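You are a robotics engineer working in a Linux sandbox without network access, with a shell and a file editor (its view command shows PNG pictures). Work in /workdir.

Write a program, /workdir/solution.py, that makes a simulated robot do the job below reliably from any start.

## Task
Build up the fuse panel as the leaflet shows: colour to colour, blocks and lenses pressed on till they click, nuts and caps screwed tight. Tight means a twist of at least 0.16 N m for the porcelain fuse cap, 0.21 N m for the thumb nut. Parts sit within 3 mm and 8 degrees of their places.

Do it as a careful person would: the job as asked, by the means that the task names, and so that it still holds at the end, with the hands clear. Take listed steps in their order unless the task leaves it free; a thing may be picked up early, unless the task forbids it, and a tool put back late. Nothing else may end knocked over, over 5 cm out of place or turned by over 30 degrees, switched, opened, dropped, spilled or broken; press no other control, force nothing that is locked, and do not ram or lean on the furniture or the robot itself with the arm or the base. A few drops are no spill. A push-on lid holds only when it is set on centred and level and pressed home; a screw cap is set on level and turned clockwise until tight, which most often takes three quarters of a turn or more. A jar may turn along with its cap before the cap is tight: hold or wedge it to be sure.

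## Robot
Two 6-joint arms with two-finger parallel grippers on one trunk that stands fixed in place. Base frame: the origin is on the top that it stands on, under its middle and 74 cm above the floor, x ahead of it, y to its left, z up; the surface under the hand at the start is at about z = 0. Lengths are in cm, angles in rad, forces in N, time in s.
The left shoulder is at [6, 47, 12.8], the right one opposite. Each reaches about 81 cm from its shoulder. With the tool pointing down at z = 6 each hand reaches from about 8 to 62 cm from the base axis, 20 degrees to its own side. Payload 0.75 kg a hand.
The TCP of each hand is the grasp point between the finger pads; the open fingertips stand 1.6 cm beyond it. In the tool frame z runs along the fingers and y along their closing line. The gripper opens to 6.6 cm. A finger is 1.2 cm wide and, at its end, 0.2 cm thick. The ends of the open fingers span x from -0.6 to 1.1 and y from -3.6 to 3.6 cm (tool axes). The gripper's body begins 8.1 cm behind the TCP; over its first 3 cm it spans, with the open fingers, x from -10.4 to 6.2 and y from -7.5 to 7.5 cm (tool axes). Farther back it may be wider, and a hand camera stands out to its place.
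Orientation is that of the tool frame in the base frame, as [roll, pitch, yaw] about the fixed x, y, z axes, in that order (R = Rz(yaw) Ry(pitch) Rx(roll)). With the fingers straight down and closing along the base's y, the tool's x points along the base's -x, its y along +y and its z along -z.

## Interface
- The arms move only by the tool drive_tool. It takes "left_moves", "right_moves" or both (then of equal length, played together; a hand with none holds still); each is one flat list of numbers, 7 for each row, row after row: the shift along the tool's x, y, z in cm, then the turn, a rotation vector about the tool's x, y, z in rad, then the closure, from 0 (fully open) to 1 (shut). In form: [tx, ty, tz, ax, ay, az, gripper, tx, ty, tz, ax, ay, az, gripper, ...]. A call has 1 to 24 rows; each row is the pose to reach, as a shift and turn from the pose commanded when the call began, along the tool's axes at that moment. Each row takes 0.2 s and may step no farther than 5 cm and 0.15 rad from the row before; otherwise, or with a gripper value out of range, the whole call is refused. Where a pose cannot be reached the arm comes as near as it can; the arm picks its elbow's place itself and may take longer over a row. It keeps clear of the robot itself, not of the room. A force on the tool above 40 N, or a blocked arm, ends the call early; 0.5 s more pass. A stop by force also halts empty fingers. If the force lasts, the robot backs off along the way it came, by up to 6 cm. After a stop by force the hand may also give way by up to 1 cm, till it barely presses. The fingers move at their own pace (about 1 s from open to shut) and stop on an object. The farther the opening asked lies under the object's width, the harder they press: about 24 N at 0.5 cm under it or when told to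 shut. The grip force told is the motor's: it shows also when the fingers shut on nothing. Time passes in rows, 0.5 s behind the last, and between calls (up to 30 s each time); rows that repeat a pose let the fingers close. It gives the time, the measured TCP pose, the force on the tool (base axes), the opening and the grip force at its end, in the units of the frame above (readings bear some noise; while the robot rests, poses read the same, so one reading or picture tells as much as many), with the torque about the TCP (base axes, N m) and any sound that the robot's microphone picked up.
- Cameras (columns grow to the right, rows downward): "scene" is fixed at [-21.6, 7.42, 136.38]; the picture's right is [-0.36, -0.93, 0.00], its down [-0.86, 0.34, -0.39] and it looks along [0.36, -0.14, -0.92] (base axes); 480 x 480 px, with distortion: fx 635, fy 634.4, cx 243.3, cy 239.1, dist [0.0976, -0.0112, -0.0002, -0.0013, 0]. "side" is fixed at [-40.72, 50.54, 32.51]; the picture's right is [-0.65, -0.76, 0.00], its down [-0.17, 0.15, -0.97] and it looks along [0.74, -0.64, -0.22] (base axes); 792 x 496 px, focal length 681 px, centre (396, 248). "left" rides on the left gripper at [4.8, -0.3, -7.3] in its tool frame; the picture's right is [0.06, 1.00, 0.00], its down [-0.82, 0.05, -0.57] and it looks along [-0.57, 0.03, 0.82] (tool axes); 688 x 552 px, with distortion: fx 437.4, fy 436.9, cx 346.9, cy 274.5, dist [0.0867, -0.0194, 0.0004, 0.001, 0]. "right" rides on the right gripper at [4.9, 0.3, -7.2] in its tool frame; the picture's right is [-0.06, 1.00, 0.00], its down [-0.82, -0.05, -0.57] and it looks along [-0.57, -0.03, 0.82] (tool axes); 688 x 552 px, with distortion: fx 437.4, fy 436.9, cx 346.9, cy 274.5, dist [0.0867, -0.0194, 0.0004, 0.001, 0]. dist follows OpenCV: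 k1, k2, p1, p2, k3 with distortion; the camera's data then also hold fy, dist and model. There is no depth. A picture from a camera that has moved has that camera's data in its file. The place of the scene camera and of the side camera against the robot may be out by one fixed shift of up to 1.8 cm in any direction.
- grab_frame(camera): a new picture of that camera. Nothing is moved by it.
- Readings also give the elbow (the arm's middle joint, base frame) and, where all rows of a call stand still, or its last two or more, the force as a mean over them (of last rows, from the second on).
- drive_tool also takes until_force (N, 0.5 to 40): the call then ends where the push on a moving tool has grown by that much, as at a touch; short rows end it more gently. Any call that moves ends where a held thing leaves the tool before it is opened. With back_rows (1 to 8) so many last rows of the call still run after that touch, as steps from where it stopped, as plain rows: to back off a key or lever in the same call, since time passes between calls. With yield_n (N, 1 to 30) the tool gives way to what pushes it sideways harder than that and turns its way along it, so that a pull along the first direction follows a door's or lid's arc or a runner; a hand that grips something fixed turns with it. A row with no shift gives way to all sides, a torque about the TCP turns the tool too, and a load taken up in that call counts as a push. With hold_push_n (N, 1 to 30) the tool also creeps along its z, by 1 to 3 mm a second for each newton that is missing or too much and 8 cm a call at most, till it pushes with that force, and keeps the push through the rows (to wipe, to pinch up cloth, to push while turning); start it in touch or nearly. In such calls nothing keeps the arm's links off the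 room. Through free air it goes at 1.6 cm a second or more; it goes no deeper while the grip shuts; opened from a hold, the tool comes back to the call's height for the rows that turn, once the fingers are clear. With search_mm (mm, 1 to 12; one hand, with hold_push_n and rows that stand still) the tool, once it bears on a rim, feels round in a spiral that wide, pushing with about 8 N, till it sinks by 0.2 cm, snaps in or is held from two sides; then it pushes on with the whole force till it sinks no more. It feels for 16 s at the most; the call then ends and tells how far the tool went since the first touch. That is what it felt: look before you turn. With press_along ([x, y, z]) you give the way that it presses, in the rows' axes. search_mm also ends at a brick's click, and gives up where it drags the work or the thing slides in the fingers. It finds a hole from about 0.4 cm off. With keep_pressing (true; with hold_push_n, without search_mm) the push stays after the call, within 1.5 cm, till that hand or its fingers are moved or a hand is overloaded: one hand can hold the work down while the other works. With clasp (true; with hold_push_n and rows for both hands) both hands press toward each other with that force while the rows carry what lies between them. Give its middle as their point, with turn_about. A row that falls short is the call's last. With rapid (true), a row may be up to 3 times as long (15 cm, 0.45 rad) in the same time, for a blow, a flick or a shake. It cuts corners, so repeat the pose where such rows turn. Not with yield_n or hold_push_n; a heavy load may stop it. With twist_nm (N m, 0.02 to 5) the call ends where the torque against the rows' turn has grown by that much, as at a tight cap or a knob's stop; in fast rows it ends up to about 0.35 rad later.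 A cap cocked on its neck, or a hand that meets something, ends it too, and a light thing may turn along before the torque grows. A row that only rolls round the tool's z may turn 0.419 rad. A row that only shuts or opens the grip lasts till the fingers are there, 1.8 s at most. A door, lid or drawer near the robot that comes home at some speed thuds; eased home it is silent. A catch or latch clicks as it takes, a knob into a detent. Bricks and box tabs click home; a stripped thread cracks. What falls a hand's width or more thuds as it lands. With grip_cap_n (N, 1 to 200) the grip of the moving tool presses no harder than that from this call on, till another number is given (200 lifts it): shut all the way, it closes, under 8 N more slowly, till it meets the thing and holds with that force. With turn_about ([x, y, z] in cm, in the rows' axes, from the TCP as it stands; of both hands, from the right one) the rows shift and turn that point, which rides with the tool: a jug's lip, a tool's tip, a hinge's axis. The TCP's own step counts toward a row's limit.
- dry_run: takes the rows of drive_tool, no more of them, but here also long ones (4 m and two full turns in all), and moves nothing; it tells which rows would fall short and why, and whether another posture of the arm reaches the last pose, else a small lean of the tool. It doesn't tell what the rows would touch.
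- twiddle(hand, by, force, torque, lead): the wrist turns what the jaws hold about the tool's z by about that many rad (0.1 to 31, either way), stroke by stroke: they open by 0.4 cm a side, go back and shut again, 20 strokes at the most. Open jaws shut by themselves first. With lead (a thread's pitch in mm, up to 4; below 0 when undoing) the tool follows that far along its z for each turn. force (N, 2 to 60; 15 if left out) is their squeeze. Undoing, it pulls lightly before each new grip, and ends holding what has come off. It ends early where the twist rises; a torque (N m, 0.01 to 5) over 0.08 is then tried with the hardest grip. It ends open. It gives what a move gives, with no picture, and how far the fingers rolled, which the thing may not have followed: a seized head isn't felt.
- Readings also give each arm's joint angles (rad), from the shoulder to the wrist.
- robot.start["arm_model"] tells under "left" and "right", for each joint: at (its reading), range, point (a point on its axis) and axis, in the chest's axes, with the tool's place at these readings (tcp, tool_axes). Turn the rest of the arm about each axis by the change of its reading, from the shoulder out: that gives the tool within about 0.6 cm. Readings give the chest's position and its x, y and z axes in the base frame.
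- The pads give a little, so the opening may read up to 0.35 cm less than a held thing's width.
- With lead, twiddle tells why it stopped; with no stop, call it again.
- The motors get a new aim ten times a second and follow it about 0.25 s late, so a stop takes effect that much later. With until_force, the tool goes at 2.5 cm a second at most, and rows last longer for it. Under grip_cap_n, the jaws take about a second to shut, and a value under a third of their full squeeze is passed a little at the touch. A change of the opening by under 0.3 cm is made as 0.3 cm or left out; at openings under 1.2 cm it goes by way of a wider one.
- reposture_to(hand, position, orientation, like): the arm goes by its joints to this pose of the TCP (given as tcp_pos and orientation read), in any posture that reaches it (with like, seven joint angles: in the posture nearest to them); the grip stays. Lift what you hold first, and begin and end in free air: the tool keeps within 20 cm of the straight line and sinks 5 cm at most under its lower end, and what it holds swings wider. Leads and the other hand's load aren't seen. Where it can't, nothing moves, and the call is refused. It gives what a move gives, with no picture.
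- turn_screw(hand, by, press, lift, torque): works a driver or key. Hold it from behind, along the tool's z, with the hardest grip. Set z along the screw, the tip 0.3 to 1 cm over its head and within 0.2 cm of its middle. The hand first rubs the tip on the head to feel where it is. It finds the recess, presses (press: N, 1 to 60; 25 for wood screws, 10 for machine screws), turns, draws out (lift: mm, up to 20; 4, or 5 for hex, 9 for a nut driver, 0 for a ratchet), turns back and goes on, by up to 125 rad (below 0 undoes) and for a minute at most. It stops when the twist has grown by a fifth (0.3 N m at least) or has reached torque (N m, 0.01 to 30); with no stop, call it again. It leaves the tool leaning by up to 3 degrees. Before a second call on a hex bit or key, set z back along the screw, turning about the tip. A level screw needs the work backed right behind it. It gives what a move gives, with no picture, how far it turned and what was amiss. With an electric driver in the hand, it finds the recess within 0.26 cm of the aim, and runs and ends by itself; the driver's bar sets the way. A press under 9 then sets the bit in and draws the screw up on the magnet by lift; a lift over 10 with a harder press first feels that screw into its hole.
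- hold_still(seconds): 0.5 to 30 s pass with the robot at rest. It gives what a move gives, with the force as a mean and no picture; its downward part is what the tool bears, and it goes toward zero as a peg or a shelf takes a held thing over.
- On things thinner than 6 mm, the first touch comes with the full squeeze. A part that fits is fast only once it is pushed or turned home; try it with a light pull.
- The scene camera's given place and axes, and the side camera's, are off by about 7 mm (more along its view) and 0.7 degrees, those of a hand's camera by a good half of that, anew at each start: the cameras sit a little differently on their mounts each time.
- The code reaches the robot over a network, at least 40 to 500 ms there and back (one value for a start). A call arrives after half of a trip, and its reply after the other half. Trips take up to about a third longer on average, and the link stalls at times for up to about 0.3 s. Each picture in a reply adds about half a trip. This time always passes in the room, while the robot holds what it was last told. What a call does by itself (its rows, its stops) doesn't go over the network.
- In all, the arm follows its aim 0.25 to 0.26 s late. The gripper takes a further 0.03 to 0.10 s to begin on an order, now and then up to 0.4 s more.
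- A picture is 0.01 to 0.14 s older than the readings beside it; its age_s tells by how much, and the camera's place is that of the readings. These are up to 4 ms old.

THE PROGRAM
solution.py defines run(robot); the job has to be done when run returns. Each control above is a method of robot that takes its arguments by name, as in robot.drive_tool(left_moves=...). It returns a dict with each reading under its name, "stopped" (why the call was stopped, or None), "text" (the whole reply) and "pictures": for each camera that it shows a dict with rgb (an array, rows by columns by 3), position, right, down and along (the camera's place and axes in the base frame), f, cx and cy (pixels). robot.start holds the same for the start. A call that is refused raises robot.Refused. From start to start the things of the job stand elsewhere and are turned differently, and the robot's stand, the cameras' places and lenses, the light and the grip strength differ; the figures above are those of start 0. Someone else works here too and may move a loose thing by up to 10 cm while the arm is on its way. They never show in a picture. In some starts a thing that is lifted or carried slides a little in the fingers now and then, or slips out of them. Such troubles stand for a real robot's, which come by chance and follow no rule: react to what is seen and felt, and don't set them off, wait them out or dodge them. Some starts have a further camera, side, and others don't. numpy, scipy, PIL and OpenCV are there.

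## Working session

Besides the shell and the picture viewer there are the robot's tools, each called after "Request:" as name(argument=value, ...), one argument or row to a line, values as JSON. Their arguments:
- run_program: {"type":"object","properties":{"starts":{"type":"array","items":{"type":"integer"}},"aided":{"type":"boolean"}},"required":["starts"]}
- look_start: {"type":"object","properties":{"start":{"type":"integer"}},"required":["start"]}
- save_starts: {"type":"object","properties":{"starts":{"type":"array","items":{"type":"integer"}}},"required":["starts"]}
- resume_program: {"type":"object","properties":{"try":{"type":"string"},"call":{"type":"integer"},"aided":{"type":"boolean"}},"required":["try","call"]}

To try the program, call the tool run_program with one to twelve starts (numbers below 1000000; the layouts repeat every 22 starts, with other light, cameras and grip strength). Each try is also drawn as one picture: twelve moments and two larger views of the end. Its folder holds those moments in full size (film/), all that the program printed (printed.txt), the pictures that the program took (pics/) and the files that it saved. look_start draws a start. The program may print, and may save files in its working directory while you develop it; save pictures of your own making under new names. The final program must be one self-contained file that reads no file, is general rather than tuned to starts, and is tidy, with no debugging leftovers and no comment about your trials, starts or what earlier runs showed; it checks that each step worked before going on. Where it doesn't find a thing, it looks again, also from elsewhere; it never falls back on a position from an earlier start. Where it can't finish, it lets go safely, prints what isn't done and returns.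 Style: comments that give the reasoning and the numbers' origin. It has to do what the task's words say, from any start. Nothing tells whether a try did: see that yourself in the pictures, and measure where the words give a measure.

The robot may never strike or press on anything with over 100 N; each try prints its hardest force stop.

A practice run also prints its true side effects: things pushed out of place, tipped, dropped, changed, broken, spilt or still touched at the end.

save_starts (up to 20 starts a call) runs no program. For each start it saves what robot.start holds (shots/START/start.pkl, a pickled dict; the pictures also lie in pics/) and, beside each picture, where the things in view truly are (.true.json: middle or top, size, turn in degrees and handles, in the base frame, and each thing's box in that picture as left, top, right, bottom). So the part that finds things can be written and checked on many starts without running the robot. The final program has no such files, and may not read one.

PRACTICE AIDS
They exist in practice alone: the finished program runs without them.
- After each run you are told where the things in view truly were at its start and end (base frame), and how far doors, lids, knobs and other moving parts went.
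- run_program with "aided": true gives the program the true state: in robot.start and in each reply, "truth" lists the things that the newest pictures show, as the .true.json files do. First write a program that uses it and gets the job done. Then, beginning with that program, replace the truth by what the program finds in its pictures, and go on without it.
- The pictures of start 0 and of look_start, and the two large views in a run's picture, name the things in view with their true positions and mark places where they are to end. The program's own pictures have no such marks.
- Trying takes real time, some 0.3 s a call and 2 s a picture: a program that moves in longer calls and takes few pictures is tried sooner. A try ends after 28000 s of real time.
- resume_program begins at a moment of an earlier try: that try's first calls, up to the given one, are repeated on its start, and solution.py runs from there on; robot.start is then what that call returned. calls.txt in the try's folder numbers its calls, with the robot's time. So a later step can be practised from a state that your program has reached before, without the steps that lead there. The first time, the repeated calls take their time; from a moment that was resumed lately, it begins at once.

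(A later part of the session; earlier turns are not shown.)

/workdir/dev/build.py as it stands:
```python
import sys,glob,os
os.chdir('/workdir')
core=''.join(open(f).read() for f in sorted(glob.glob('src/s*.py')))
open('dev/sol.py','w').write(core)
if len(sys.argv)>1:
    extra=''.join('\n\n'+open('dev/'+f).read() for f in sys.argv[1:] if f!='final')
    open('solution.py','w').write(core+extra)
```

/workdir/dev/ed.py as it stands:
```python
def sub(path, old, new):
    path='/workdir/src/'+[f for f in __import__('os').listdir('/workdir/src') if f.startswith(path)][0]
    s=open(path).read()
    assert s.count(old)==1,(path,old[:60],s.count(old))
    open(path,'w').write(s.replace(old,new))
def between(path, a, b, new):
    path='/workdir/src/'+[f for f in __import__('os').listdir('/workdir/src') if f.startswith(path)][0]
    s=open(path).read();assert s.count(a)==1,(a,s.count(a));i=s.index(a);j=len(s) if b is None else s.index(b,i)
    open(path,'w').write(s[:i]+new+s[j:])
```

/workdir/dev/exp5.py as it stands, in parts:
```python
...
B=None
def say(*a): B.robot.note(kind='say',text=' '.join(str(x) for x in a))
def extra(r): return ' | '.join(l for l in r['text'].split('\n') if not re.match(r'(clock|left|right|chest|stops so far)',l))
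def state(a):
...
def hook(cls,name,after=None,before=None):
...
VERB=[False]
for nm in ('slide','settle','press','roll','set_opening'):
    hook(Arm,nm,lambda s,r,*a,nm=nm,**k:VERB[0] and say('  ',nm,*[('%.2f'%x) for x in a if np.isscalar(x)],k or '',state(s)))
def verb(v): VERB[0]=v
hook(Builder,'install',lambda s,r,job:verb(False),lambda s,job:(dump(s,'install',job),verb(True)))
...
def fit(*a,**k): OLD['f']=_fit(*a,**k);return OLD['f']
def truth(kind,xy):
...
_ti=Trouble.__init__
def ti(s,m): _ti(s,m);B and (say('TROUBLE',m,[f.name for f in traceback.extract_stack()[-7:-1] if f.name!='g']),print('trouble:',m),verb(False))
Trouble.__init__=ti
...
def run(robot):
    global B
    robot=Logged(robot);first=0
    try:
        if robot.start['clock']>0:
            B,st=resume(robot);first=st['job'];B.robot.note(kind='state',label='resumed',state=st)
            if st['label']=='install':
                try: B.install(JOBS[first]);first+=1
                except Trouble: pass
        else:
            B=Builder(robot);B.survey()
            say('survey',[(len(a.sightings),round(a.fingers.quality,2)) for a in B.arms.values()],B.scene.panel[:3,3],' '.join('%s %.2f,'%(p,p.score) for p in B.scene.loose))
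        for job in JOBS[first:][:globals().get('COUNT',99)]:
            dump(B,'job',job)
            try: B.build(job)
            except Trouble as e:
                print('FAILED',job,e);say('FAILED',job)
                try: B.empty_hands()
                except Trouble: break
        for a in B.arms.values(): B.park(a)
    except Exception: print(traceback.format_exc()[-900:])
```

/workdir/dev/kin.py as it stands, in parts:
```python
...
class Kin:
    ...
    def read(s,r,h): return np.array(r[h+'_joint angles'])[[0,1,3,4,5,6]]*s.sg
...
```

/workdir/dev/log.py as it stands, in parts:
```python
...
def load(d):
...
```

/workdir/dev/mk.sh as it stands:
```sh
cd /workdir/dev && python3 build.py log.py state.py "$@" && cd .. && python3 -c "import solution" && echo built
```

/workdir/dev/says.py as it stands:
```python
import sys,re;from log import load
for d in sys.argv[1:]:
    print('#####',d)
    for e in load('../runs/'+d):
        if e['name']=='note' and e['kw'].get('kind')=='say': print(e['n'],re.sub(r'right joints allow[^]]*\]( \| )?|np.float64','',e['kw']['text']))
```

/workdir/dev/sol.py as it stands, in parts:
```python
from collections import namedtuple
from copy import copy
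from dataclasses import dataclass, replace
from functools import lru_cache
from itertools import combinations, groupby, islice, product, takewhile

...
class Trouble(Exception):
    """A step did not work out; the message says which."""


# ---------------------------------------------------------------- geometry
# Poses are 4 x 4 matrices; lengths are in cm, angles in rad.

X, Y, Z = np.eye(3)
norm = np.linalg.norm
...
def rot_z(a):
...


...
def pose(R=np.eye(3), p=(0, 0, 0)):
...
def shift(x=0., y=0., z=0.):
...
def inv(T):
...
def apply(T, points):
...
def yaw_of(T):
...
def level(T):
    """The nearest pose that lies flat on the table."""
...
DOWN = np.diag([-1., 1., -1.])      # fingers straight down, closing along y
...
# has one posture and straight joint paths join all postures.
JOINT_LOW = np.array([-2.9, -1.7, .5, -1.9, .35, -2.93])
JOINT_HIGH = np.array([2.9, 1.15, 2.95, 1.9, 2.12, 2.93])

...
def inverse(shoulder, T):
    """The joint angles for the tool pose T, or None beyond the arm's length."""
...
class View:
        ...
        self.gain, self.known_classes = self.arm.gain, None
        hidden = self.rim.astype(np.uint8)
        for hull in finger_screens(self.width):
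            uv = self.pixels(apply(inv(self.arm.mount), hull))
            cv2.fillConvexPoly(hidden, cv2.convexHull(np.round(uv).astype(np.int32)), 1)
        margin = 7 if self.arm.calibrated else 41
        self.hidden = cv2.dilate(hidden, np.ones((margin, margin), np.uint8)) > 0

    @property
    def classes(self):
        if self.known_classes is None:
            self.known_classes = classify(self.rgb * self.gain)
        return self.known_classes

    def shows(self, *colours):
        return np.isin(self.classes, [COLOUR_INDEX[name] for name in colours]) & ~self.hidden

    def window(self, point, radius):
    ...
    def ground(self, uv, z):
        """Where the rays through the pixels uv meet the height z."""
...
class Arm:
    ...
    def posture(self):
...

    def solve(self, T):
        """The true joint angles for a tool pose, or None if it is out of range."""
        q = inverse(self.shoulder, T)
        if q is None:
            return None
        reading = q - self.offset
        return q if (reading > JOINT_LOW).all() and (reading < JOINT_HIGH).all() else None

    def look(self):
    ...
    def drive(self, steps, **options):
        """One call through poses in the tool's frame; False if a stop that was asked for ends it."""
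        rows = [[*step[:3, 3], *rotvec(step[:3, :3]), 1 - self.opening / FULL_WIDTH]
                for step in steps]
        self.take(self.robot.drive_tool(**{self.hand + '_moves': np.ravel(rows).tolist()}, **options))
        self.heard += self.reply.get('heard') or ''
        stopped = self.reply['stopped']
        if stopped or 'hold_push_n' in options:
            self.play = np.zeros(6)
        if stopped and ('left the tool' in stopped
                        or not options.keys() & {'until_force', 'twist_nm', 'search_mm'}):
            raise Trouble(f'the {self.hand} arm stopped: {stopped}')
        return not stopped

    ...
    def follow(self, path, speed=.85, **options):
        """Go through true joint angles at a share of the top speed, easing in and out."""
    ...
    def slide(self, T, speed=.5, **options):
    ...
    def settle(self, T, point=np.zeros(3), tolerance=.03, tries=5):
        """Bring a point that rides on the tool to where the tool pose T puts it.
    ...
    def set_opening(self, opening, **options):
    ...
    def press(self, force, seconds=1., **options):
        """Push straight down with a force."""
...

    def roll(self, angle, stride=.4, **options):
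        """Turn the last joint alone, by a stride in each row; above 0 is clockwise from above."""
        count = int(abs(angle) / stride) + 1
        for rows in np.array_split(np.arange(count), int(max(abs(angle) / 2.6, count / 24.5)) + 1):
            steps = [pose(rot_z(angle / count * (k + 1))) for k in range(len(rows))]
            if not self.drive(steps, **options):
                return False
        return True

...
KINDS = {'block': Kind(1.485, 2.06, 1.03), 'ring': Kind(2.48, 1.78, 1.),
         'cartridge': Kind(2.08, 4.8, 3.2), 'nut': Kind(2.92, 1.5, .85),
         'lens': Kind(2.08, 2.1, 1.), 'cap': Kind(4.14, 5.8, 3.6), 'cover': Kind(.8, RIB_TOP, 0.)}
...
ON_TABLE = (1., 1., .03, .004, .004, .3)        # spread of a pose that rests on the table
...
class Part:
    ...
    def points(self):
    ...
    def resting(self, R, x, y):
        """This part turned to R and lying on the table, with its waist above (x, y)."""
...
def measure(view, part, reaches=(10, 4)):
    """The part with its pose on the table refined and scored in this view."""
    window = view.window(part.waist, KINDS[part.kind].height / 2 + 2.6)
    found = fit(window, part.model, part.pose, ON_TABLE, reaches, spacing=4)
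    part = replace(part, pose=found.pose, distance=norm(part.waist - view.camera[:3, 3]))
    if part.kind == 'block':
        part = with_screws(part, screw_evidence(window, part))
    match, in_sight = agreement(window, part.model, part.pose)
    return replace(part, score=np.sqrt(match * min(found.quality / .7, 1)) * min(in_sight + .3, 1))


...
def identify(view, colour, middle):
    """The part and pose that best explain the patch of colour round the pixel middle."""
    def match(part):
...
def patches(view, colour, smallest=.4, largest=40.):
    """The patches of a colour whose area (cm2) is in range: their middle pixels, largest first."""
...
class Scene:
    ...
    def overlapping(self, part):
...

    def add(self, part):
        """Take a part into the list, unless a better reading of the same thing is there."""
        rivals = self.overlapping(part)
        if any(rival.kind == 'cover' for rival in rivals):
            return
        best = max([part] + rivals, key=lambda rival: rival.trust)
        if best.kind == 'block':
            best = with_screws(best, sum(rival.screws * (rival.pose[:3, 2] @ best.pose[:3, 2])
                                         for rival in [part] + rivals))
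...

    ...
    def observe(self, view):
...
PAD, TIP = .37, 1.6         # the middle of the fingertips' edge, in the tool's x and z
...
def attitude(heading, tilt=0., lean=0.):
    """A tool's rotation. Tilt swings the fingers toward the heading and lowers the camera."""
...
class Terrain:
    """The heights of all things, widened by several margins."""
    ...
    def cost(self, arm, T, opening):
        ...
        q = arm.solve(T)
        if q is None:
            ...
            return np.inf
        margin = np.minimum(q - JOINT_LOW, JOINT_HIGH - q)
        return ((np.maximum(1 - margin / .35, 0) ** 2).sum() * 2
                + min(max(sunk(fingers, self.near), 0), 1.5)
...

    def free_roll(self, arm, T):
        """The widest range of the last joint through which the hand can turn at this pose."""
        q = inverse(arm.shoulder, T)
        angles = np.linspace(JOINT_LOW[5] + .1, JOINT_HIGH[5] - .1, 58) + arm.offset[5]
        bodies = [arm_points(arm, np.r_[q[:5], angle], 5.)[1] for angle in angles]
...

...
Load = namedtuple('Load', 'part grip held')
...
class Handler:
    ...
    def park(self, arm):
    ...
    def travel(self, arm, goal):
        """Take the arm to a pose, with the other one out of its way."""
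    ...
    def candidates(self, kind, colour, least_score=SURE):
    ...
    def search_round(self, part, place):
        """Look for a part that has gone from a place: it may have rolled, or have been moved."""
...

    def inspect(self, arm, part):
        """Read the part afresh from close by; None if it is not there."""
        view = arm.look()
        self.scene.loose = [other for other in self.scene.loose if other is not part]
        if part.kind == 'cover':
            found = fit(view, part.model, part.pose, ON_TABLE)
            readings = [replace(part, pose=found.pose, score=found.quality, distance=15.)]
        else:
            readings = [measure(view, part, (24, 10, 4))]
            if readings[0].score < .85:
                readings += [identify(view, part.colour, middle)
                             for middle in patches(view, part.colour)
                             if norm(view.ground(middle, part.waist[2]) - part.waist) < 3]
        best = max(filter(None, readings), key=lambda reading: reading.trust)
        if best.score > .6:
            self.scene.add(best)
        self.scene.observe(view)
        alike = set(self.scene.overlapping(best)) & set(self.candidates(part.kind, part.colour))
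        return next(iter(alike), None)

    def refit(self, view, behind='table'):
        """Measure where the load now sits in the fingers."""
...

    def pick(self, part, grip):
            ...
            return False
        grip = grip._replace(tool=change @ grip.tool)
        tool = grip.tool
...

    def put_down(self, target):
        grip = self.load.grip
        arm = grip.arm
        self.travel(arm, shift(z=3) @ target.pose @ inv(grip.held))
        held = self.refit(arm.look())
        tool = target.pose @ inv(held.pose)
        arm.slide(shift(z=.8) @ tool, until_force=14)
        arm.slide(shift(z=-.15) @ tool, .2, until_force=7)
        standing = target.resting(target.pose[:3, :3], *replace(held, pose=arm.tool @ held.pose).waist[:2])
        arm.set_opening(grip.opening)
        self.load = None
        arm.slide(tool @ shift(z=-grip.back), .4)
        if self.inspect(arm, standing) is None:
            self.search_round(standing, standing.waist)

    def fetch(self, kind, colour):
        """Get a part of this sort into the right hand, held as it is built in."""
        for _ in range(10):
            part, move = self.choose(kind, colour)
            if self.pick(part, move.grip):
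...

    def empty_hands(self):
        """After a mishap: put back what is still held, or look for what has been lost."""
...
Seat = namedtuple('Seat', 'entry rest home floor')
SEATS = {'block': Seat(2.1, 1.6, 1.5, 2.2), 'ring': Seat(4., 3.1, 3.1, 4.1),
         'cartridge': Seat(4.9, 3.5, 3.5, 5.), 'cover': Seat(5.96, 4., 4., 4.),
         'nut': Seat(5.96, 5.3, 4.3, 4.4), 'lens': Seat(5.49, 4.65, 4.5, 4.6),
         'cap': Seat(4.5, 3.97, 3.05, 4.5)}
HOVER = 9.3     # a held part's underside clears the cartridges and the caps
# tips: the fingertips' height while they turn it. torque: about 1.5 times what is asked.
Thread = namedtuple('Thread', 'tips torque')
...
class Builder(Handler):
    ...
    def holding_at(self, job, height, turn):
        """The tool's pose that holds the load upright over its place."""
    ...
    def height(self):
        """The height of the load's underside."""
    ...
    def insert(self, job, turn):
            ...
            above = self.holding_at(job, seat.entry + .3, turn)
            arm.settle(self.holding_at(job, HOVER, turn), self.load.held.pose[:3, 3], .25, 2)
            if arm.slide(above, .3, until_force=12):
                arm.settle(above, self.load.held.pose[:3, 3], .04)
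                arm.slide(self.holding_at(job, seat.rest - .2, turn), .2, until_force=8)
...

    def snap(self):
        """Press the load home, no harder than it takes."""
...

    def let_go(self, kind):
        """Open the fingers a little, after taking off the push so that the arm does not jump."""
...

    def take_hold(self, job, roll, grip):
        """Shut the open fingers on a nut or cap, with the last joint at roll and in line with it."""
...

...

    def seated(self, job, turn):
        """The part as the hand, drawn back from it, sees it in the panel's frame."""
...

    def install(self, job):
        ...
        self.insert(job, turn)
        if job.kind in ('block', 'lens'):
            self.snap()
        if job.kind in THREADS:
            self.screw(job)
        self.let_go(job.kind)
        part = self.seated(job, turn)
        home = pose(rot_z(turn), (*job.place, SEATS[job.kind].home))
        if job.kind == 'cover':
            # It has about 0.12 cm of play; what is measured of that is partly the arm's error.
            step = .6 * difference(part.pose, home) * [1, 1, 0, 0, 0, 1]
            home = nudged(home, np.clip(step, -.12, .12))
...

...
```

```bash
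cd /workdir/dev && python3 - <<'E'
from ed import *
sub('s1',"""JOINT_LOW = np.array([-2.9, -1.7, .5, -1.9, .35, -2.93])
JOINT_HIGH = np.array([2.9, 1.15, 2.95, 1.9, 2.12, 2.93])""","""JOINT_LOW = np.array([-2.95, -1.75, .45, -1.95, .3, -2.98])
JOINT_HIGH = np.array([2.95, 1.2, 3., 1.95, 2.17, 2.98])""")
sub('s1',"islice, product, takewhile","islice, product")
sub('s1','''    """A step did not work out; the message says which."""
''','''    """A step did not work out; the message says which."""


class Slipped(Trouble):
    """The robot reports that the held thing has left the fingers."""
''')
sub('s4','''    def solve(self, T):
        """The true joint angles for a tool pose, or None if it is out of range."""
        q = inverse(self.shoulder, T)
        if q is None:
            return None
        reading = q - self.offset
        return q if (reading > JOINT_LOW).all() and (reading < JOINT_HIGH).all() else None
''','''    def leeway(self, q):
        """How far each joint is from the nearer end of its range."""
        return np.minimum(q - self.offset - JOINT_LOW, JOINT_HIGH - q + self.offset)

    def solve(self, T):
        """The true joint angles for a tool pose, or None if it is out of range."""
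        q = inverse(self.shoulder, T)
        return q if q is not None and self.leeway(q).min() > 0 else None
''')
sub('s4','''        if stopped and ('left the tool' in stopped
                        or not options.keys() & {'until_force', 'twist_nm', 'search_mm'}):
            raise Trouble(f'the {self.hand} arm stopped: {stopped}')
''','''        if stopped and 'left the tool' in stopped:
            raise Slipped(f'a part slipped out of the {self.hand} hand')
        if stopped and not options.keys() & {'until_force', 'twist_nm', 'search_mm'}:
            raise Trouble(f'the {self.hand} arm was stopped: {stopped}')
''')
between('s4',"    def roll(self","    @property\n    def twist","")
sub('s7','''        if q is None:
            return np.inf
        fingers, body''','''        if q is None or arm.leeway(q).min() < .05:      # some is kept for corrections
            return np.inf
        fingers, body''')
sub('s7','''        margin = np.minimum(q - JOINT_LOW, JOINT_HIGH - q)
        return ((np.maximum(1 - margin / .35, 0) ** 2).sum() * 2''','''        return ((np.maximum(1 - arm.leeway(q) / .4, 0) ** 2).sum() * 2.5''')
sub('s7',"JOINT_LOW[5] + .1, JOINT_HIGH[5] - .1","JOINT_LOW[5] + .15, JOINT_HIGH[5] - .15")
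sub('s5','''    found = fit(window, part.model, part.pose, ON_TABLE, reaches, spacing=4)
''','''    guess = shift(z=-part.points[:, 2].min()) @ part.pose
    found = fit(window, part.model, guess, ON_TABLE, reaches, spacing=4)
''')
sub('s6','''    def add(self, part):
        """Take a part into the list, unless a better reading of the same thing is there."""
        rivals = self.overlapping(part)
        if any(rival.kind == 'cover' for rival in rivals):
            return
        best = max([part] + rivals, key=lambda rival: rival.trust)
''','''    def add(self, part, overruling=False):
        """Take a part into the list, unless a better reading of the same thing is there."""
        rivals = self.overlapping(part)
        if part.kind != 'cover' and any(rival.kind == 'cover' for rival in rivals):
            return
        best = part if overruling else max([part] + rivals, key=lambda rival: rival.trust)
''')
between('s8',"    def inspect(self","    def refit(self",'''    def inspect(self, arm, part):
        """Read the part afresh from close by; None if it is not there."""
        view = arm.look()
        if part.kind == 'cover':
            found = fit(view, part.model, level(part.pose), ON_TABLE)
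            readings = [replace(part, pose=found.pose, score=found.quality, distance=15.)]
        else:
            readings = [measure(view, part, (24, 10, 4))]
            if readings[0].score < .85:
                readings += [identify(view, part.colour, middle)
                             for middle in patches(view, part.colour)
                             if norm(view.ground(middle, part.waist[2]) - part.waist) < 3]
        best = max(filter(None, readings), key=lambda reading: reading.trust)
        if best.score > .6:
            self.scene.add(best, overruling=True)
        self.scene.loose = [other for other in self.scene.loose if other is not part]
        self.scene.observe(view)
        alike = set(self.scene.overlapping(best)) & set(self.candidates(part.kind, part.colour))
        return next(iter(alike), None)

''')
between('s8',"        grip = grip._replace(tool=change","    def put_down(self",'''        tool = change @ grip.tool
        if arm.solve(tool) is None or not arm.slide(tool @ shift(z=-1.2), until_force=14):
            raise Trouble(f'something is in the way of the {part}')
        arm.slide(tool, .25)
        arm.settle(tool, TIP * Z, .12, 2)
        self.scene.loose.remove(seen)
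        if not self.grasp(replace(part, pose=change @ part.pose), grip._replace(tool=tool)):
            self.inspect(arm, seen)
            return False
        arm.slide(shift(z=3.5) @ tool)
        self.refit(arm.look())
        return True

    def grasp(self, part, grip):
        """Shut the fingers on the part; if the width is not its own, let go and draw back."""
        arm = grip.arm
        arm.set_opening(0)
        if abs(arm.width + .1 - grip.span) > .4:        # the pads give by about 0.1 cm
            arm.set_opening(grip.opening)
            arm.slide(grip.tool @ shift(z=-grip.back))
            return False
        held = replace(part, pose=grip.held.copy())
        held.pose[[0, 2], 3] = (inv(arm.tool) @ part.pose)[[0, 2], 3]
        self.load = Load(part, grip, held)
        return True

''')
between('s8',"    def put_down(self","    def fetch(self",'''    def put_down(self, target):
        grip = self.load.grip
        arm, planned = grip.arm, target.pose @ inv(grip.held)
        self.travel(arm, shift(z=3) @ planned)
        held = self.refit(arm.look())
        tool = target.pose @ inv(held.pose)
        if arm.solve(tool) is None:
            tool = planned
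        if arm.slide(shift(z=.8) @ tool, until_force=14):
            arm.slide(shift(z=-.15) @ tool, .2, until_force=7)
        waist = apply(arm.tool, held.waist)
        standing = target.resting(target.pose[:3, :3], *waist[:2])
        arm.set_opening(grip.opening)
        self.load = None
        arm.slide(planned @ shift(z=-grip.back), .4)
        if self.inspect(arm, standing) is None:
            self.search_round(standing, waist)

''')
between('s9',"# tips: the fingertips' height while","TRIES = ",'''# tips: the fingertips' height while they turn it. twist: the wrist's reading
# to reach: 1.5 times the twist asked for, plus 0.07 N m of the wrist's friction.
Thread = namedtuple('Thread', 'tips twist')
THREADS = {'nut': Thread(4.8, .385), 'cap': Thread(7.1, .31)}
''')
sub('s9',"""            arm.settle(self.holding_at(job, HOVER, turn), self.load.held.pose[:3, 3], .25, 2)
""","")
sub('s9',"arm.settle(above, self.load.held.pose[:3, 3], .04)","arm.settle(above, self.load.held.pose[:3, 3], .05)")
between('s9',"    def snap(self)","    def let_go",'''    def press_home(self, job):
        """Press the load home, no harder than it takes."""
        for force in (11, 16, 21, 26):
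            if job.kind in CLICKING and 'snap' in self.arm.heard:
                return
            if job.kind not in CLICKING and self.height() < SEATS[job.kind].home + .2:
                return
            self.arm.press(force, 1.6)

''')
sub('s9',"HOVER = 9.3","CLICKING = ('block', 'lens')\nHOVER = 9.3")
between('s9',"    def take_hold(self","    def seated(self",'''    def turn_hand(self, start, roll, **options):
        """From the pose start, turn the hand about the pads' middle till its last joint is at roll."""
        arm, axis = self.arm, shift(*apply(start, PADS))
        angle = roll - inverse(arm.shoulder, start)[5]
        poses = [axis @ pose(rot_z(-part)) @ inv(axis) @ start
                 for part in np.linspace(0, angle, int(10 * abs(angle)) + 2)]
        path = [arm.solve(T) for T in poses]
        if any(q is None for q in path):
            raise Trouble('the wrist cannot turn there')
        return arm.follow(path, **options) and poses[-1]

    def take_hold(self, job, roll):
        """Turn the open hand back round a nut or cap, and shut the fingers on it."""
        arm = self.arm
        R = attitude(yaw_of(arm.tool @ pose(DOWN)))
        tips = apply(self.scene.panel, [*job.place, THREADS[job.kind].tips])
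        arm.settle(self.turn_hand(pose(R, tips - R @ PADS), roll, speed=.95), PADS, .08, 3)
        arm.set_opening(0)
        if abs(arm.width + .15 - KINDS[job.kind].width) > .3:
            raise Trouble(f'the {job.kind} is not on its thread')

    def tighten(self, job):
        """Turn on in small steps; whether the twist has come up to what is wanted.

        The knurl has eight flats, and the pads pass on the most torque from one of them.
        """
        twists = [0.]
        for _ in range(36):
            self.arm.drive([pose(rot_z(.025))] * 2)
            twists.append(self.arm.twist)
            if np.mean(twists[-2:]) > THREADS[job.kind].twist:
                return True
        return False

    def screw(self, job):
        """Run the nut or cap in the fingers down its thread, stroke by stroke, and tighten it."""
        arm = self.arm
        first, last = Terrain(self.scene).free_roll(arm, arm.tool)
        for _ in range(16):
            # The report of a slip also comes when the pads ride over the knurl's corners.
            with suppress(Slipped):
                if self.turn_hand(arm.tool, last, hold_push_n=3, twist_nm=.12) is False:
                    if arm.posture[5] > last - 1:
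                        self.let_go(job.kind)
                        self.take_hold(job, last - 1.5)
                    if self.tighten(job):
                        return
            self.let_go(job.kind)
            self.take_hold(job, first)
        raise Trouble(f'the {job.kind} does not get tight')

''')
sub('s9',"TRIES = ","PADS = np.array([.32, 0, TIP])      # where the pads hold a knurl by the whole of its flats\nTRIES = ")
sub('s9',"""        if job.kind in ('block', 'lens'):
            self.snap()
        if job.kind in THREADS:
            self.screw(job)
        self.let_go(job.kind)
""","""        try:
            if job.kind in THREADS:
                self.screw(job)
            else:
                self.press_home(job)
        finally:
            self.let_go(job.kind)
""")
sub('s9',"'nut': Seat(5.96, 5.3, 4.3, 4.4)","'nut': Seat(5.96, 5.1, 4.35, 4.4)")
sub('s9',"'cartridge': Seat(4.9, 3.5, 3.5, 5.)","'cartridge': Seat(4.9, 4., 3.5, 5.)")
sub('s1',"from copy import copy\n","from contextlib import suppress\nfrom copy import copy\n")
E
python3 - <<'E'
s=open('exp5.py').read()
s=s.replace("'press','roll',","'press',")
s=s.replace("def verb(v)","""hook(Builder,'turn_hand',lambda s,r,start,roll,**k:k.get('twist_nm') and say('   stroke',state(s.arm)[:150],truth(JOB[0].kind,np.array(JOB[0].place))[0]))
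JOB=[None];TW=[]
hook(Builder,'screw',None,lambda s,job:(JOB.__setitem__(0,job),verb(False)))
hook(Builder,'take_hold',lambda s,r,*a:say('   hold',state(s.arm)))
hook(Arm,'drive',lambda s,r,*a,**k:TW.append('%.2f'%s.twist+('!'+s.reply['heard'] if s.reply.get('heard') else '')))
hook(Builder,'tighten',lambda s,r,job:say('   tighten',r,*TW,state(s.arm)),lambda s,job:TW.clear())
def verb(v)""")
s=s.replace("print('trouble:',m)","print('trouble:',m[:60])")
s=s.replace("""                try: B.empty_hands()
                except Trouble: break
""","""                break
""")
s=s.replace("""        for a in B.arms.values(): B.park(a)
""","""        globals().get('AFTER',lambda:0)()
        for a in B.arms.values(): B.park(a)
""")
s=s.replace("if not re.match(r'(clock|left|right|chest|stops so far)',l))","if not re.match(r'(clock|left|right|chest|stops so far)',l)).replace('(right hand): the ','').replace('stopped in row','STOP').replace('force on the tool changed by as much as was asked','force').split('; the commanded')[0]")
open('exp5.py','w').write(s)
E
sh mk.sh exp5.py
```

```text
built
```

Request:
run_program(
  starts=[0,6,12,1,9],
  aided=true,
)

```text
start 0: the program ran to its end; ended at 2270 s after 1096 calls; force stops 0; side effects: none; picture: runs/011_start0/film.png
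truly, at the start (base frame, cm): fuse panel middle [28.4, -14.6, 3.0], turned -94.0 degrees; cover plate middle [44.7, -15.5, 0.9], turned -89.0 degrees; green gauge ring middle [12.7, 20.1, 0.9], turned 85.0 degrees; green fuse cartridge middle [50.2, 10.4, 2.4], turned 116.0 degrees; red gauge ring middle [32.1, 8.2, 0.9], turned 140.0 degrees; red fuse cartridge middle [25.9, 13.7, 2.4], turned 26.0 degrees; blue gauge ring middle [16.9, -9.1, 0.9], turned -59.0 degrees; blue fuse cartridge middle [33.5, 14.5, 2.4], turned -45.0 degrees; blue terminal block middle [35.5, -41.7, 0.8], turned -34.0 degrees; green terminal block middle [15.8, -26.2, 0.8], turned -56.0 degrees; thumb nut middle [41.6, -51.7, 0.8], turned 23.0 degrees; thumb nut middle [16.9, -34.9, 0.8], turned -18.0 degrees; lamp lens middle [16.2, -15.9, 1.1], turned -72.0 degrees; lamp lens middle [34.5, -34.4, 1.1], turned 15.0 degrees; lamp lens middle [56.2, -42.9, 1.1], turned -95.0 degrees; porcelain fuse cap middle [30.8, 20.7, 2.1], turned -132.0 degrees
truly, at the end (base frame, cm): fuse panel middle [28.1, -14.8, 3.0], turned -95.0 degrees; cover plate middle [28.1, -14.9, 4.9], turned -95.0 degrees; green gauge ring middle [31.6, -8.7, 4.0], turned 112.0 degrees; green fuse cartridge middle [31.6, -8.6, 5.9], turned 99.0 degrees; red gauge ring middle [31.1, -15.2, 4.0], turned 116.0 degrees; red fuse cartridge middle [31.2, -15.2, 5.9], turned 5.0 degrees; blue gauge ring middle [30.5, -21.7, 4.0], turned -77.0 degrees; blue fuse cartridge middle [30.7, -21.4, 6.1], turned -67.0 degrees; blue terminal block middle [31.6, -4.3, 2.6], turned 85.0 degrees; green terminal block middle [29.7, -25.8, 2.7], turned -95.0 degrees; thumb nut middle [26.6, -4.9, 5.5], turned -147.0 degrees;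 thumb nut middle [30.1, -3.5, 5.8], turned 79.0 degrees; lamp lens middle [16.2, -15.9, 1.1], turned -72.0 degrees; lamp lens middle [34.5, -34.4, 1.1], turned 15.0 degrees; lamp lens middle [56.2, -42.9, 1.1], turned -95.0 degrees; porcelain fuse cap middle [30.8, 20.7, 2.1], turned -132.0 degrees
trouble: a part slipped out of the right hand
trouble: the nut is not on its thread
trouble: no brass nut is to be had
trouble: no brass nut is to be had
trouble: no brass nut is to be had
trouble: no brass nut is to be had
FAILED Job(kind='nut', colour='brass', place=(10.8, -4.2)) no brass nut is to be had

start 6: the program ran to its end; ended at 2465 s after 1072 calls; force stops 1, the hardest at 44 N; side effects: none; picture: runs/011_start6/film.png
truly, at the start (base frame, cm): fuse panel middle [23.4, -10.8, 3.0], turned -91.0 degrees; cover plate middle [39.5, -10.0, 0.9], turned -90.0 degrees; green gauge ring middle [27.6, 21.7, 0.9], turned 156.0 degrees; green fuse cartridge middle [31.5, 6.9, 2.4], turned 167.0 degrees; red gauge ring middle [11.7, 4.5, 0.9], turned -15.0 degrees; red fuse cartridge middle [10.1, -4.8, 2.4], turned -109.0 degrees; blue gauge ring middle [14.5, 20.6, 0.9], turned -63.0 degrees; blue fuse cartridge middle [47.1, 15.8, 2.4], turned -33.0 degrees; blue terminal block middle [39.2, -29.0, 0.8], turned 24.0 degrees; green terminal block middle [31.8, -41.8, 0.8], turned -13.0 degrees; thumb nut middle [39.6, -40.0, 0.8], turned 9.0 degrees; thumb nut middle [19.1, -29.2, 0.8], turned 145.0 degrees; lamp lens middle [39.2, -45.0, 1.1], turned -165.0 degrees; lamp lens middle [12.2, -31.3, 1.1], turned 141.0 degrees; lamp lens middle [2.6, -12.3, 1.1], turned 73.0 degrees; porcelain fuse cap middle [26.0, 14.4, 2.1],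 turned 112.0 degrees
truly, at the end (base frame, cm): fuse panel middle [23.4, -10.7, 3.0], turned -91.0 degrees; cover plate middle [23.4, -10.6, 4.9], turned -91.0 degrees; green gauge ring middle [26.5, -4.4, 4.0], turned 166.0 degrees; green fuse cartridge middle [26.5, -4.3, 6.1], turned 133.0 degrees; red gauge ring middle [26.3, -10.8, 4.0], turned -14.0 degrees; red fuse cartridge middle [26.4, -10.7, 6.0], turned -64.0 degrees; blue gauge ring middle [26.2, -17.4, 4.0], turned -90.0 degrees; blue fuse cartridge middle [26.5, -16.9, 6.3], turned 144.0 degrees; blue terminal block middle [26.2, 0.0, 2.6], turned 89.0 degrees; green terminal block middle [25.8, -21.6, 2.6], turned -91.0 degrees; thumb nut middle [19.0, -21.4, 5.2], turned 70.0 degrees; thumb nut middle [19.4, 0.2, 5.2], turned -64.0 degrees; lamp lens middle [19.3, -4.1, 5.5], turned -166.0 degrees; lamp lens middle [19.2, -10.6, 5.5], turned 125.0 degrees; lamp lens middle [19.1, -17.1, 5.5], turned 176.0 degrees; porcelain fuse cap middle [26.4, -10.8, 6.0], turned -42.0 degrees
trouble: the left arm was stopped: stopped in row 5 (left hand): the 
trouble: the white cap could not be picked up
trouble: the white cap could not be picked up
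trouble: the white cap could not be picked up
trouble: the white cap could not be picked up
FAILED Job(kind='cap', colour='white', place=(6.5, 3.0)) the white cap could not be picked up

start 12: the program ran to its end; ended at 4292 s after 1935 calls; force stops 0; side effects: none; picture: runs/011_start12/film.png
truly, at the start (base frame, cm): fuse panel middle [22.2, -27.2, 3.0], turned 6.0 degrees; cover plate middle [44.5, -15.0, 0.9], turned -90.0 degrees; green gauge ring middle [23.8, 12.0, 0.9], turned -111.0 degrees; green fuse cartridge middle [49.8, 15.9, 2.4], turned 137.0 degrees; red gauge ring middle [32.5, 6.6, 0.9], turned 143.0 degrees; red fuse cartridge middle [27.1, 27.0, 2.4], turned 4.0 degrees; blue gauge ring middle [35.6, 23.7, 0.9], turned -128.0 degrees; blue fuse cartridge middle [27.4, -2.7, 2.4], turned -175.0 degrees; blue terminal block middle [46.7, -41.9, 0.8], turned 148.0 degrees; green terminal block middle [35.1, -52.3, 0.8], turned -133.0 degrees; thumb nut middle [18.0, -39.2, 0.8], turned -19.0 degrees; thumb nut middle [26.8, -42.9, 0.8], turned -146.0 degrees; lamp lens middle [25.6, -14.6, 1.1], turned -88.0 degrees; lamp lens middle [49.6, -35.3, 1.1], turned -169.0 degrees; lamp lens middle [21.7, -44.6, 1.1], turned -38.0 degrees; porcelain fuse cap middle [49.8, 2.4, 2.1], turned -176.0 degrees
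truly, at the end (base frame, cm): fuse panel middle [22.2, -27.3, 3.0], turned 6.0 degrees; cover plate middle [22.2, -27.4, 4.9], turned 6.0 degrees; green gauge ring middle [15.4, -25.1, 4.0], turned -135.0 degrees; green fuse cartridge middle [15.5, -24.9, 6.0], turned 80.0 degrees; red gauge ring middle [21.9, -24.4, 4.0], turned 120.0 degrees; red fuse cartridge middle [21.8, -24.3, 6.1], turned 31.0 degrees; blue gauge ring middle [28.4, -23.7, 4.0], turned -78.0 degrees; blue fuse cartridge middle [28.4, -23.6, 6.0], turned -75.0 degrees; blue terminal block middle [11.2, -25.9, 2.6], turned -174.0 degrees; green terminal block middle [32.7, -23.5, 2.6], turned -174.0 degrees; thumb nut middle [33.4, -30.3, 5.2], turned 98.0 degrees; thumb nut middle [11.9, -32.6, 5.2], turned -120.0 degrees; lamp lens middle [16.2, -32.2, 5.5], turned -97.0 degrees; lamp lens middle [29.1, -30.8, 5.5], turned 128.0 degrees; lamp lens middle [22.7, -31.5, 5.5], turned 0.0 degrees; porcelain fuse cap middle [49.8, 2.4, 2.1], turned -176.0 degrees
trouble: the green block could not be picked up
trouble: the green block could not be picked up
trouble: the white cap could not be picked up
trouble: the white cap could not be picked up
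trouble: the white cap could not be picked up
trouble: the white cap could not be picked up
FAILED Job(kind='cap', colour='white', place=(6.5, 3.0)) the white cap could not be picked up

start 1: the program ran to its end; ended at 2387 s after 1063 calls; force stops 0; side effects: none; picture: runs/011_start1/film.png
truly, at the start (base frame, cm): fuse panel middle [14.9, -18.2, 3.0], turned 168.0 degrees; cover plate middle [42.7, -14.5, 0.9], turned -97.0 degrees; green gauge ring middle [11.4, -1.8, 0.9], turned 113.0 degrees; green fuse cartridge middle [6.9, 6.1, 2.4], turned 37.0 degrees; red gauge ring middle [22.2, 10.5, 0.9], turned -142.0 degrees; red fuse cartridge middle [14.4, 25.4, 2.4], turned 61.0 degrees; blue gauge ring middle [37.1, 13.2, 0.9], turned -171.0 degrees; blue fuse cartridge middle [37.4, 4.8, 2.4], turned 146.0 degrees; blue terminal block middle [52.1, -42.2, 0.8], turned 157.0 degrees; green terminal block middle [43.0, -34.2, 0.8], turned -142.0 degrees; thumb nut middle [30.9, -3.1, 0.8], turned 170.0 degrees; thumb nut middle [26.7, -44.7, 0.8], turned 105.0 degrees; lamp lens middle [31.5, -53.9, 1.1], turned -55.0 degrees; lamp lens middle [49.7, -32.9, 1.1], turned 27.0 degrees; lamp lens middle [29.5, -38.7, 1.1], turned 117.0 degrees; porcelain fuse cap middle [30.0, 19.2, 2.1], turned -175.0 degrees
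truly, at the end (base frame, cm): fuse panel middle [14.9, -18.2, 3.0], turned 168.0 degrees; cover plate middle [14.8, -18.2, 4.9], turned 169.0 degrees; green gauge ring middle [20.6, -22.5, 4.0], turned -167.0 degrees; green fuse cartridge middle [20.6, -22.4, 5.9], turned 54.0 degrees; red gauge ring middle [14.2, -21.2, 4.0], turned -139.0 degrees; red fuse cartridge middle [14.1, -21.1, 6.1], turned 18.0 degrees; blue gauge ring middle [7.8, -19.9, 4.0], turned -30.0 degrees; blue fuse cartridge middle [7.8, -19.9, 6.1], turned 163.0 degrees; blue terminal block middle [24.9, -22.9, 2.6], turned 169.0 degrees; green terminal block middle [3.7, -18.5, 2.6], turned -11.0 degrees; thumb nut middle [5.1, -11.9, 5.2], turned -15.0 degrees; thumb nut middle [26.3, -16.2, 5.2], turned -124.0 degrees; lamp lens middle [9.3, -12.7, 5.5], turned 36.0 degrees; lamp lens middle [15.7, -14.0, 5.5], turned -63.0 degrees; lamp lens middle [22.1, -15.4, 5.5], turned -99.0 degrees; porcelain fuse cap middle [7.9, -19.8, 6.0], turned 26.0 degrees

start 9: the program ran to its end; ended at 1834 s after 785 calls; force stops 0; side effects: none; picture: runs/011_start9/film.png
truly, at the start (base frame, cm): fuse panel middle [19.7, -24.3, 3.0], turned 171.0 degrees; cover plate middle [44.5, -25.2, 0.9], turned -90.0 degrees; green gauge ring middle [54.8, 2.3, 0.9], turned 172.0 degrees; green fuse cartridge middle [9.4, -11.5, 2.4], turned -176.0 degrees; red gauge ring middle [36.8, -0.3, 0.9], turned -44.0 degrees; red fuse cartridge middle [19.7, 6.9, 2.4], turned 85.0 degrees; blue gauge ring middle [36.2, -6.5, 0.9], turned 116.0 degrees; blue fuse cartridge middle [25.5, 2.2, 2.4], turned 38.0 degrees; blue terminal block middle [45.4, -54.8, 0.8], turned -88.0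 degrees; green terminal block middle [20.7, -38.8, 0.8], turned 164.0 degrees; thumb nut middle [40.0, -44.1, 0.8], turned 125.0 degrees; thumb nut middle [31.6, -49.3, 0.8], turned 101.0 degrees; lamp lens middle [47.0, -44.1, 1.1], turned 12.0 degrees; lamp lens middle [18.1, -53.7, 1.1], turned 10.0 degrees; lamp lens middle [23.7, -48.3, 1.1], turned 71.0 degrees; porcelain fuse cap middle [12.6, -1.6, 2.1], turned 128.0 degrees
truly, at the end (base frame, cm): fuse panel middle [19.6, -24.3, 3.0], turned 171.0 degrees; cover plate middle [19.5, -24.3, 4.9], turned 171.0 degrees; green gauge ring middle [25.6, -28.4, 4.0], turned -153.0 degrees; green fuse cartridge middle [25.6, -28.3, 5.9], turned -170.0 degrees; red gauge ring middle [19.2, -27.3, 4.0], turned -173.0 degrees; red fuse cartridge middle [19.3, -27.0, 6.1], turned 73.0 degrees; blue gauge ring middle [12.7, -26.4, 4.0], turned 171.0 degrees; blue fuse cartridge middle [12.9, -26.1, 6.1], turned 24.0 degrees; blue terminal block middle [29.9, -28.5, 2.6], turned 171.0 degrees; green terminal block middle [8.6, -25.2, 2.6], turned 171.0 degrees; thumb nut middle [31.0, -21.8, 5.2], turned -105.0 degrees; thumb nut middle [9.6, -18.5, 5.8], turned 169.0 degrees; lamp lens middle [20.3, -20.2, 5.5], turned 106.0 degrees; lamp lens middle [13.9, -19.2, 5.5], turned 45.0 degrees; lamp lens middle [26.7, -21.2, 5.5], turned -144.0 degrees; porcelain fuse cap middle [12.6, -1.6, 2.1], turned 128.0 degrees
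trouble: the white cap could not be picked up
trouble: the white cap could not be picked up
trouble: the white cap could not be picked up
trouble: the white cap could not be picked up
FAILED Job(kind='cap', colour='white', place=(-6.5, 3.0)) the white cap could not be picked up
```

```bash
cd /workdir/dev; for s in 0 6 12 1 9; do python3 says.py 011_start$s | sed 's/array//g; s/  */ /g' > /tmp/s$s.txt; done; for s in 0 6 12 1 9; do echo "## $s"; grep -E "seated" /tmp/s$s.txt | sed -E 's/, \[[-0-9., ]*\], [-0-9.]*\)$//' | cut -c1-130; done
```

```text
## 0
138 seated block [-0.04 -0.11 0.13] tilt 1.3 q 0.70 truth ([(([-0. , -0.05]), 0, [1.5, 3.6])]
182 seated block [ 0.27 -0.54 0.16] tilt 1.1 q 0.67 truth ([(([-0.08, -0.06]), 0, [1.6, 3.7])]
219 seated ring [ 0.08 -0.09 0.01] tilt 0.5 q 0.53 truth ([(([ 0.02, -0.05]), 0, [3.1, 4.9])]
255 seated ring [-0.12 0. 0.06] tilt 0.8 q 0.55 truth ([(([-0.16, -0. ]), 0, [3.1, 4.9])]
276 seated ring [-0.02 0.05 0.08] tilt 0.9 q 0.61 truth ([(([-0.04, 0.07]), 0, [3.1, 4.9])]
332 seated cartridge [-0. -0.02 0.01] tilt 0.8 q 0.67 truth ([(([-0.08, -0.06]), 0, [3.5, 8.3])]
375 seated cartridge [0.1 0.06 0.1 ] tilt 0.4 q 0.71 truth ([(([0.03, 0.11]), 1, [3.5, 8.3])]
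418 seated cartridge [ 0.48 -0.03 -0.14] tilt 2.4 q 0.33 truth ([(([-0.25, 0.16]), 12, [3.5, 8.8])]
442 seated cover [0.05 0.05 0.01] tilt 0.6 q 0.73 truth ([(([-0.01, 0.1 ]), 0, [4.0, 5.7])]
507 seated nut [-0.06 0.1 -0.12] tilt 1.0 q 0.20 truth ([(([1.07, 1.84]), 42, [3.7, 7.4])]
## 6
154 seated block [0.05 0.12 0.1 ] tilt 1.2 q 0.69 truth ([(([-0.05, 0.01]), 0, [1.5, 3.6])]
193 seated block [-0.02 -0.12 0.11] tilt 1.2 q 0.71 truth ([(([-0.04, -0.11]), 0, [1.5, 3.6])]
228 seated ring [ 0.05 -0.05 0.05] tilt 0.2 q 0.57 truth ([(([-0.05, -0.01]), 0, [3.1, 4.9])]
251 seated ring [ 0.02 -0.05 0.03] tilt 0.2 q 0.58 truth ([(([-0.05, -0.1 ]), 0, [3.1, 4.9])]
289 seated ring [ 0.04 -0.04 0.05] tilt 0.1 q 0.61 truth ([(([-0.05, -0.09]), 0, [3.1, 4.9])]
328 seated cartridge [0.1 0. 0.31] tilt 6.0 q 0.73 truth ([(([-0.15, -0.02]), 7, [3.7, 8.8])]
352 seated cartridge [-0. -0.04 0.15] tilt 2.3 q 0.72 truth ([(([-0.15, -0. ]), 3, [3.5, 8.4])]
398 seated cartridge [ 0.02 -0.04 -0.45] tilt 1.3 q 0.28 truth ([(([-0.45, 0.11]), 17, [3.7, 9.0])]
419 seated cover [-0.13 0.12 -0.03] tilt 0.7 q 0.74 truth ([(([-0.1, 0.1]), 0, [4.0, 5.7])]
522 seated nut [-0.03 -0.08 -0.02] tilt 0.2 q 0.70 truth ([(([-0.03, 0.01]), 0, [4.4, 5.9])]
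624 seated nut [-0.04 -0.01 0.09] tilt 0.4 q 0.72 truth ([(([-0.02, -0.01]), 0, [4.4, 5.9])]
646 seated lens [-0.09 0.13 -0.01] tilt 0.5 q 0.82 truth ([(([-0.03, -0.01]), 0, [4.5, 6.6])]
669 seated lens [-0.01 0.05 0.08] tilt 0.2 q 0.82 truth ([(([-0.03, -0. ]), 0, [4.5, 6.6])]
696 seated lens [0.02 0.01 0.08] tilt 0.2 q 0.82 truth ([(([-0.03, 0.01]), 0, [4.5, 6.6])]
801 seated cap [-0.01 0.14 0.1 ] tilt 0.6 q 0.78 truth ([]
881 seated cap [-0.04 0.11 0.07] tilt 0.7 q 0.80 truth ([(([0.05, 0. ]), 0, [3.1, 8.9])]
## 12
163 seated block [-0. -0.14 0.16] tilt 0.9 q 0.72 truth ([(([ 0.01, -0.06]), 0, [1.5, 3.6])]
531 seated block [-0.05 -0.17 0.1 ] tilt 0.7 q 0.71 truth ([(([ 0.03, -0.02]), 0, [1.5, 3.6])]
571 seated ring [ 0.02 -0.03 0.04] tilt 0.7 q 0.50 truth ([(([ 0.08, -0.01]), 0, [3.1, 4.9])]
612 seated ring [-0.01 -0.01 0.07] tilt 0.6 q 0.55 truth ([(([0.03, 0.11]), 0, [3.1, 4.9])]
647 seated ring [-0.04 -0.07 0.07] tilt 0.1 q 0.58 truth ([(([ 0.04, -0.07]), 0, [3.1, 4.9])]
692 seated cartridge [-0.08 0.02 0.16] tilt 4.9 q 0.71 truth ([(([0.09, 0.09]), 6, [3.5, 8.5])]
737 seated cartridge [-0.16 -0.08 -0.54] tilt 1.6 q 0.29 truth ([(([0.15, 0.3 ]), 12, [3.6, 8.8])]
766 seated cartridge [ 0.09 -0.06 0.27] tilt 0.8 q 0.70 truth ([(([0.05, 0.03]), 0, [3.6, 8.4])]
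787 seated cover [ 0. -0.04 0.02] tilt 0.7 q 0.70 truth ([(([-0.01, -0.1 ]), 0, [4.0, 5.7])]
900 seated nut [-0.01 0.07 0. ] tilt 0.3 q 0.59 truth ([(([0. , 0.01]), 0, [4.4, 5.9])]
1024 seated nut [ 0.04 0.13 -0.07] tilt 0.6 q 0.51 truth ([(([0.03, 0.05]), 0, [4.4, 5.9])]
1051 seated lens [-0.03 -0.01 0.04] tilt 0.1 q 0.81 truth ([(([ 0.02, -0.05]), 0, [4.5, 6.6])]
1076 seated lens [-0.03 0.01 0.04] tilt 0.1 q 0.82 truth ([(([ 0.06, -0.03]), 0, [4.5, 6.6])]
1100 seated lens [0. 0.02 0.04] tilt 0.2 q 0.83 truth ([(([ 0.1 , -0.01]), 0, [4.5, 6.6])]
1177 seated cap [-0.02 0.07 0.08] tilt 0.6 q 0.81 truth ([]
1267 seated cap [-0.05 -0.02 0.06] tilt 0.2 q 0.79 truth ([]
## 1
147 seated block [0.01 0.05 0.2 ] tilt 1.5 q 0.67 truth ([(([ 0.04, -0.08]), 0, [1.5, 3.6])]
200 seated block [-0.01 0.13 0.16] tilt 1.2 q 0.65 truth ([(([-0., 0.]), 0, [1.5, 3.6])]
222 seated ring [-0.04 -0.02 0.01] tilt 0.7 q 0.56 truth ([(([-0.05, -0.1 ]), 0, [3.1, 4.9])]
260 seated ring [0.01 0.06 0.05] tilt 0.4 q 0.52 truth ([(([ 0. , -0.14]), 0, [3.1, 4.9])]
306 seated ring [-0.09 0.11 0. ] tilt 0.3 q 0.52 truth ([(([-0.08, -0. ]), 0, [3.1, 4.9])]
327 seated cartridge [-0.01 0.04 0.17] tilt 0.8 q 0.68 truth ([(([0.03, 0.02]), 0, [3.5, 8.3])]
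382 seated cartridge [-0.03 -0.03 0.24] tilt 5.6 q 0.67 truth ([(([-0.09, -0.16]), 7, [3.6, 8.7])]
426 seated cartridge [ 0.19 0.39 -0.07] tilt 1.1 q 0.33 truth ([(([-0.02, -0.29]), 13, [3.5, 8.8])]
448 seated cover [-0.06 -0.11 -0.01] tilt 0.4 q 0.70 truth ([(([0., 0.]), 0, [4.0, 5.7])]
550 seated nut [ 0.03 -0.06 -0.03] tilt 0.2 q 0.53 truth ([(([ 0.04, -0.03]), 0, [4.4, 5.9])]
730 seated nut [-0.1 -0.02 -0.03] tilt 0.4 q 0.61 truth ([(([0.1 , 0.08]), 0, [4.4, 5.9])]
754 seated lens [-0.21 0.01 -0.01] tilt 0.7 q 0.74 truth ([(([ 0.04, -0.04]), 0, [4.5, 6.6])]
781 seated lens [-0.12 0. -0.42] tilt 0.7 q 0.42 truth ([(([0.07, 0.02]), 0, [4.5, 6.6])]
809 seated lens [-0.01 -0.09 -0.02] tilt 0.5 q 0.71 truth ([(([0. , 0.06]), 0, [4.5, 6.6])]
888 seated cap [-0.1 -0.1 0.1] tilt 0.7 q 0.84 truth ([]
976 seated cap [-0.15 -0.07 0.14] tilt 0.6 q 0.82 truth ([]
1062 seated cap [-0.14 -0.11 0.05] tilt 0.9 q 0.83 truth ([(([0.01, 0.02]), 0, [3.1, 8.9])]
## 9
136 seated block [0.01 0.14 0.1 ] tilt 1.3 q 0.67 truth ([(([-0.05, 0.04]), 0, [1.5, 3.6])]
176 seated block [-0. 0.15 0.14] tilt 1.0 q 0.65 truth ([(([-0.08, 0.01]), 0, [1.5, 3.6])]
216 seated ring [ 0.01 0. -0.01] tilt 0.4 q 0.59 truth ([(([-0.05, 0.01]), 0, [3.1, 4.9])]
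237 seated ring [-0.04 0.07 0.06] tilt 0.7 q 0.51 truth ([(([-0.07, 0.03]), 0, [3.1, 4.9])]
261 seated ring [0.05 0.14 0.08] tilt 0.4 q 0.53 truth ([(([-0.01, 0.15]), 0, [3.1, 4.9])]
284 seated cartridge [-0.01 0.05 0.19] tilt 1.0 q 0.69 truth ([(([-0.05, 0.01]), 0, [3.5, 8.3])]
312 seated cartridge [ 0.03 0.13 -0.56] tilt 1.6 q 0.24 truth ([(([-0.13, -0.29]), 12, [3.5, 8.7])]
338 seated cartridge [0.06 0.05 0.53] tilt 5.9 q 0.39 truth ([(([-0.05, -0.26]), 11, [3.5, 8.8])]
359 seated cover [-0.03 -0.01 -0.01] tilt 0.5 q 0.72 truth ([(([-0.1 , -0.02]), 0, [4.0, 5.7])]
471 seated nut [ 0.11 -0.03 0.02] tilt 0.5 q 0.61 truth ([(([ 0.03, -0.04]), 0, [4.4, 5.9])]
532 seated nut [-0.15 -0.07 0.64] tilt 0.2 q 0.59 truth ([(([-0.02, 0.04]), 0, [5.0, 6.5])]
558 seated lens [-0.21 0.03 0.09] tilt 0.4 q 0.74 truth ([(([-0.03, 0.03]), 0, [4.5, 6.6])]
581 seated lens [-0.11 -0.01 -0.05] tilt 0.2 q 0.73 truth ([(([-0.05, 0.04]), 0, [4.5, 6.6])]
617 seated lens [-0.03 -0.04 -0.02] tilt 0.7 q 0.68 truth ([(([-0.07, 0.05]), 0, [4.5, 6.6])]
```

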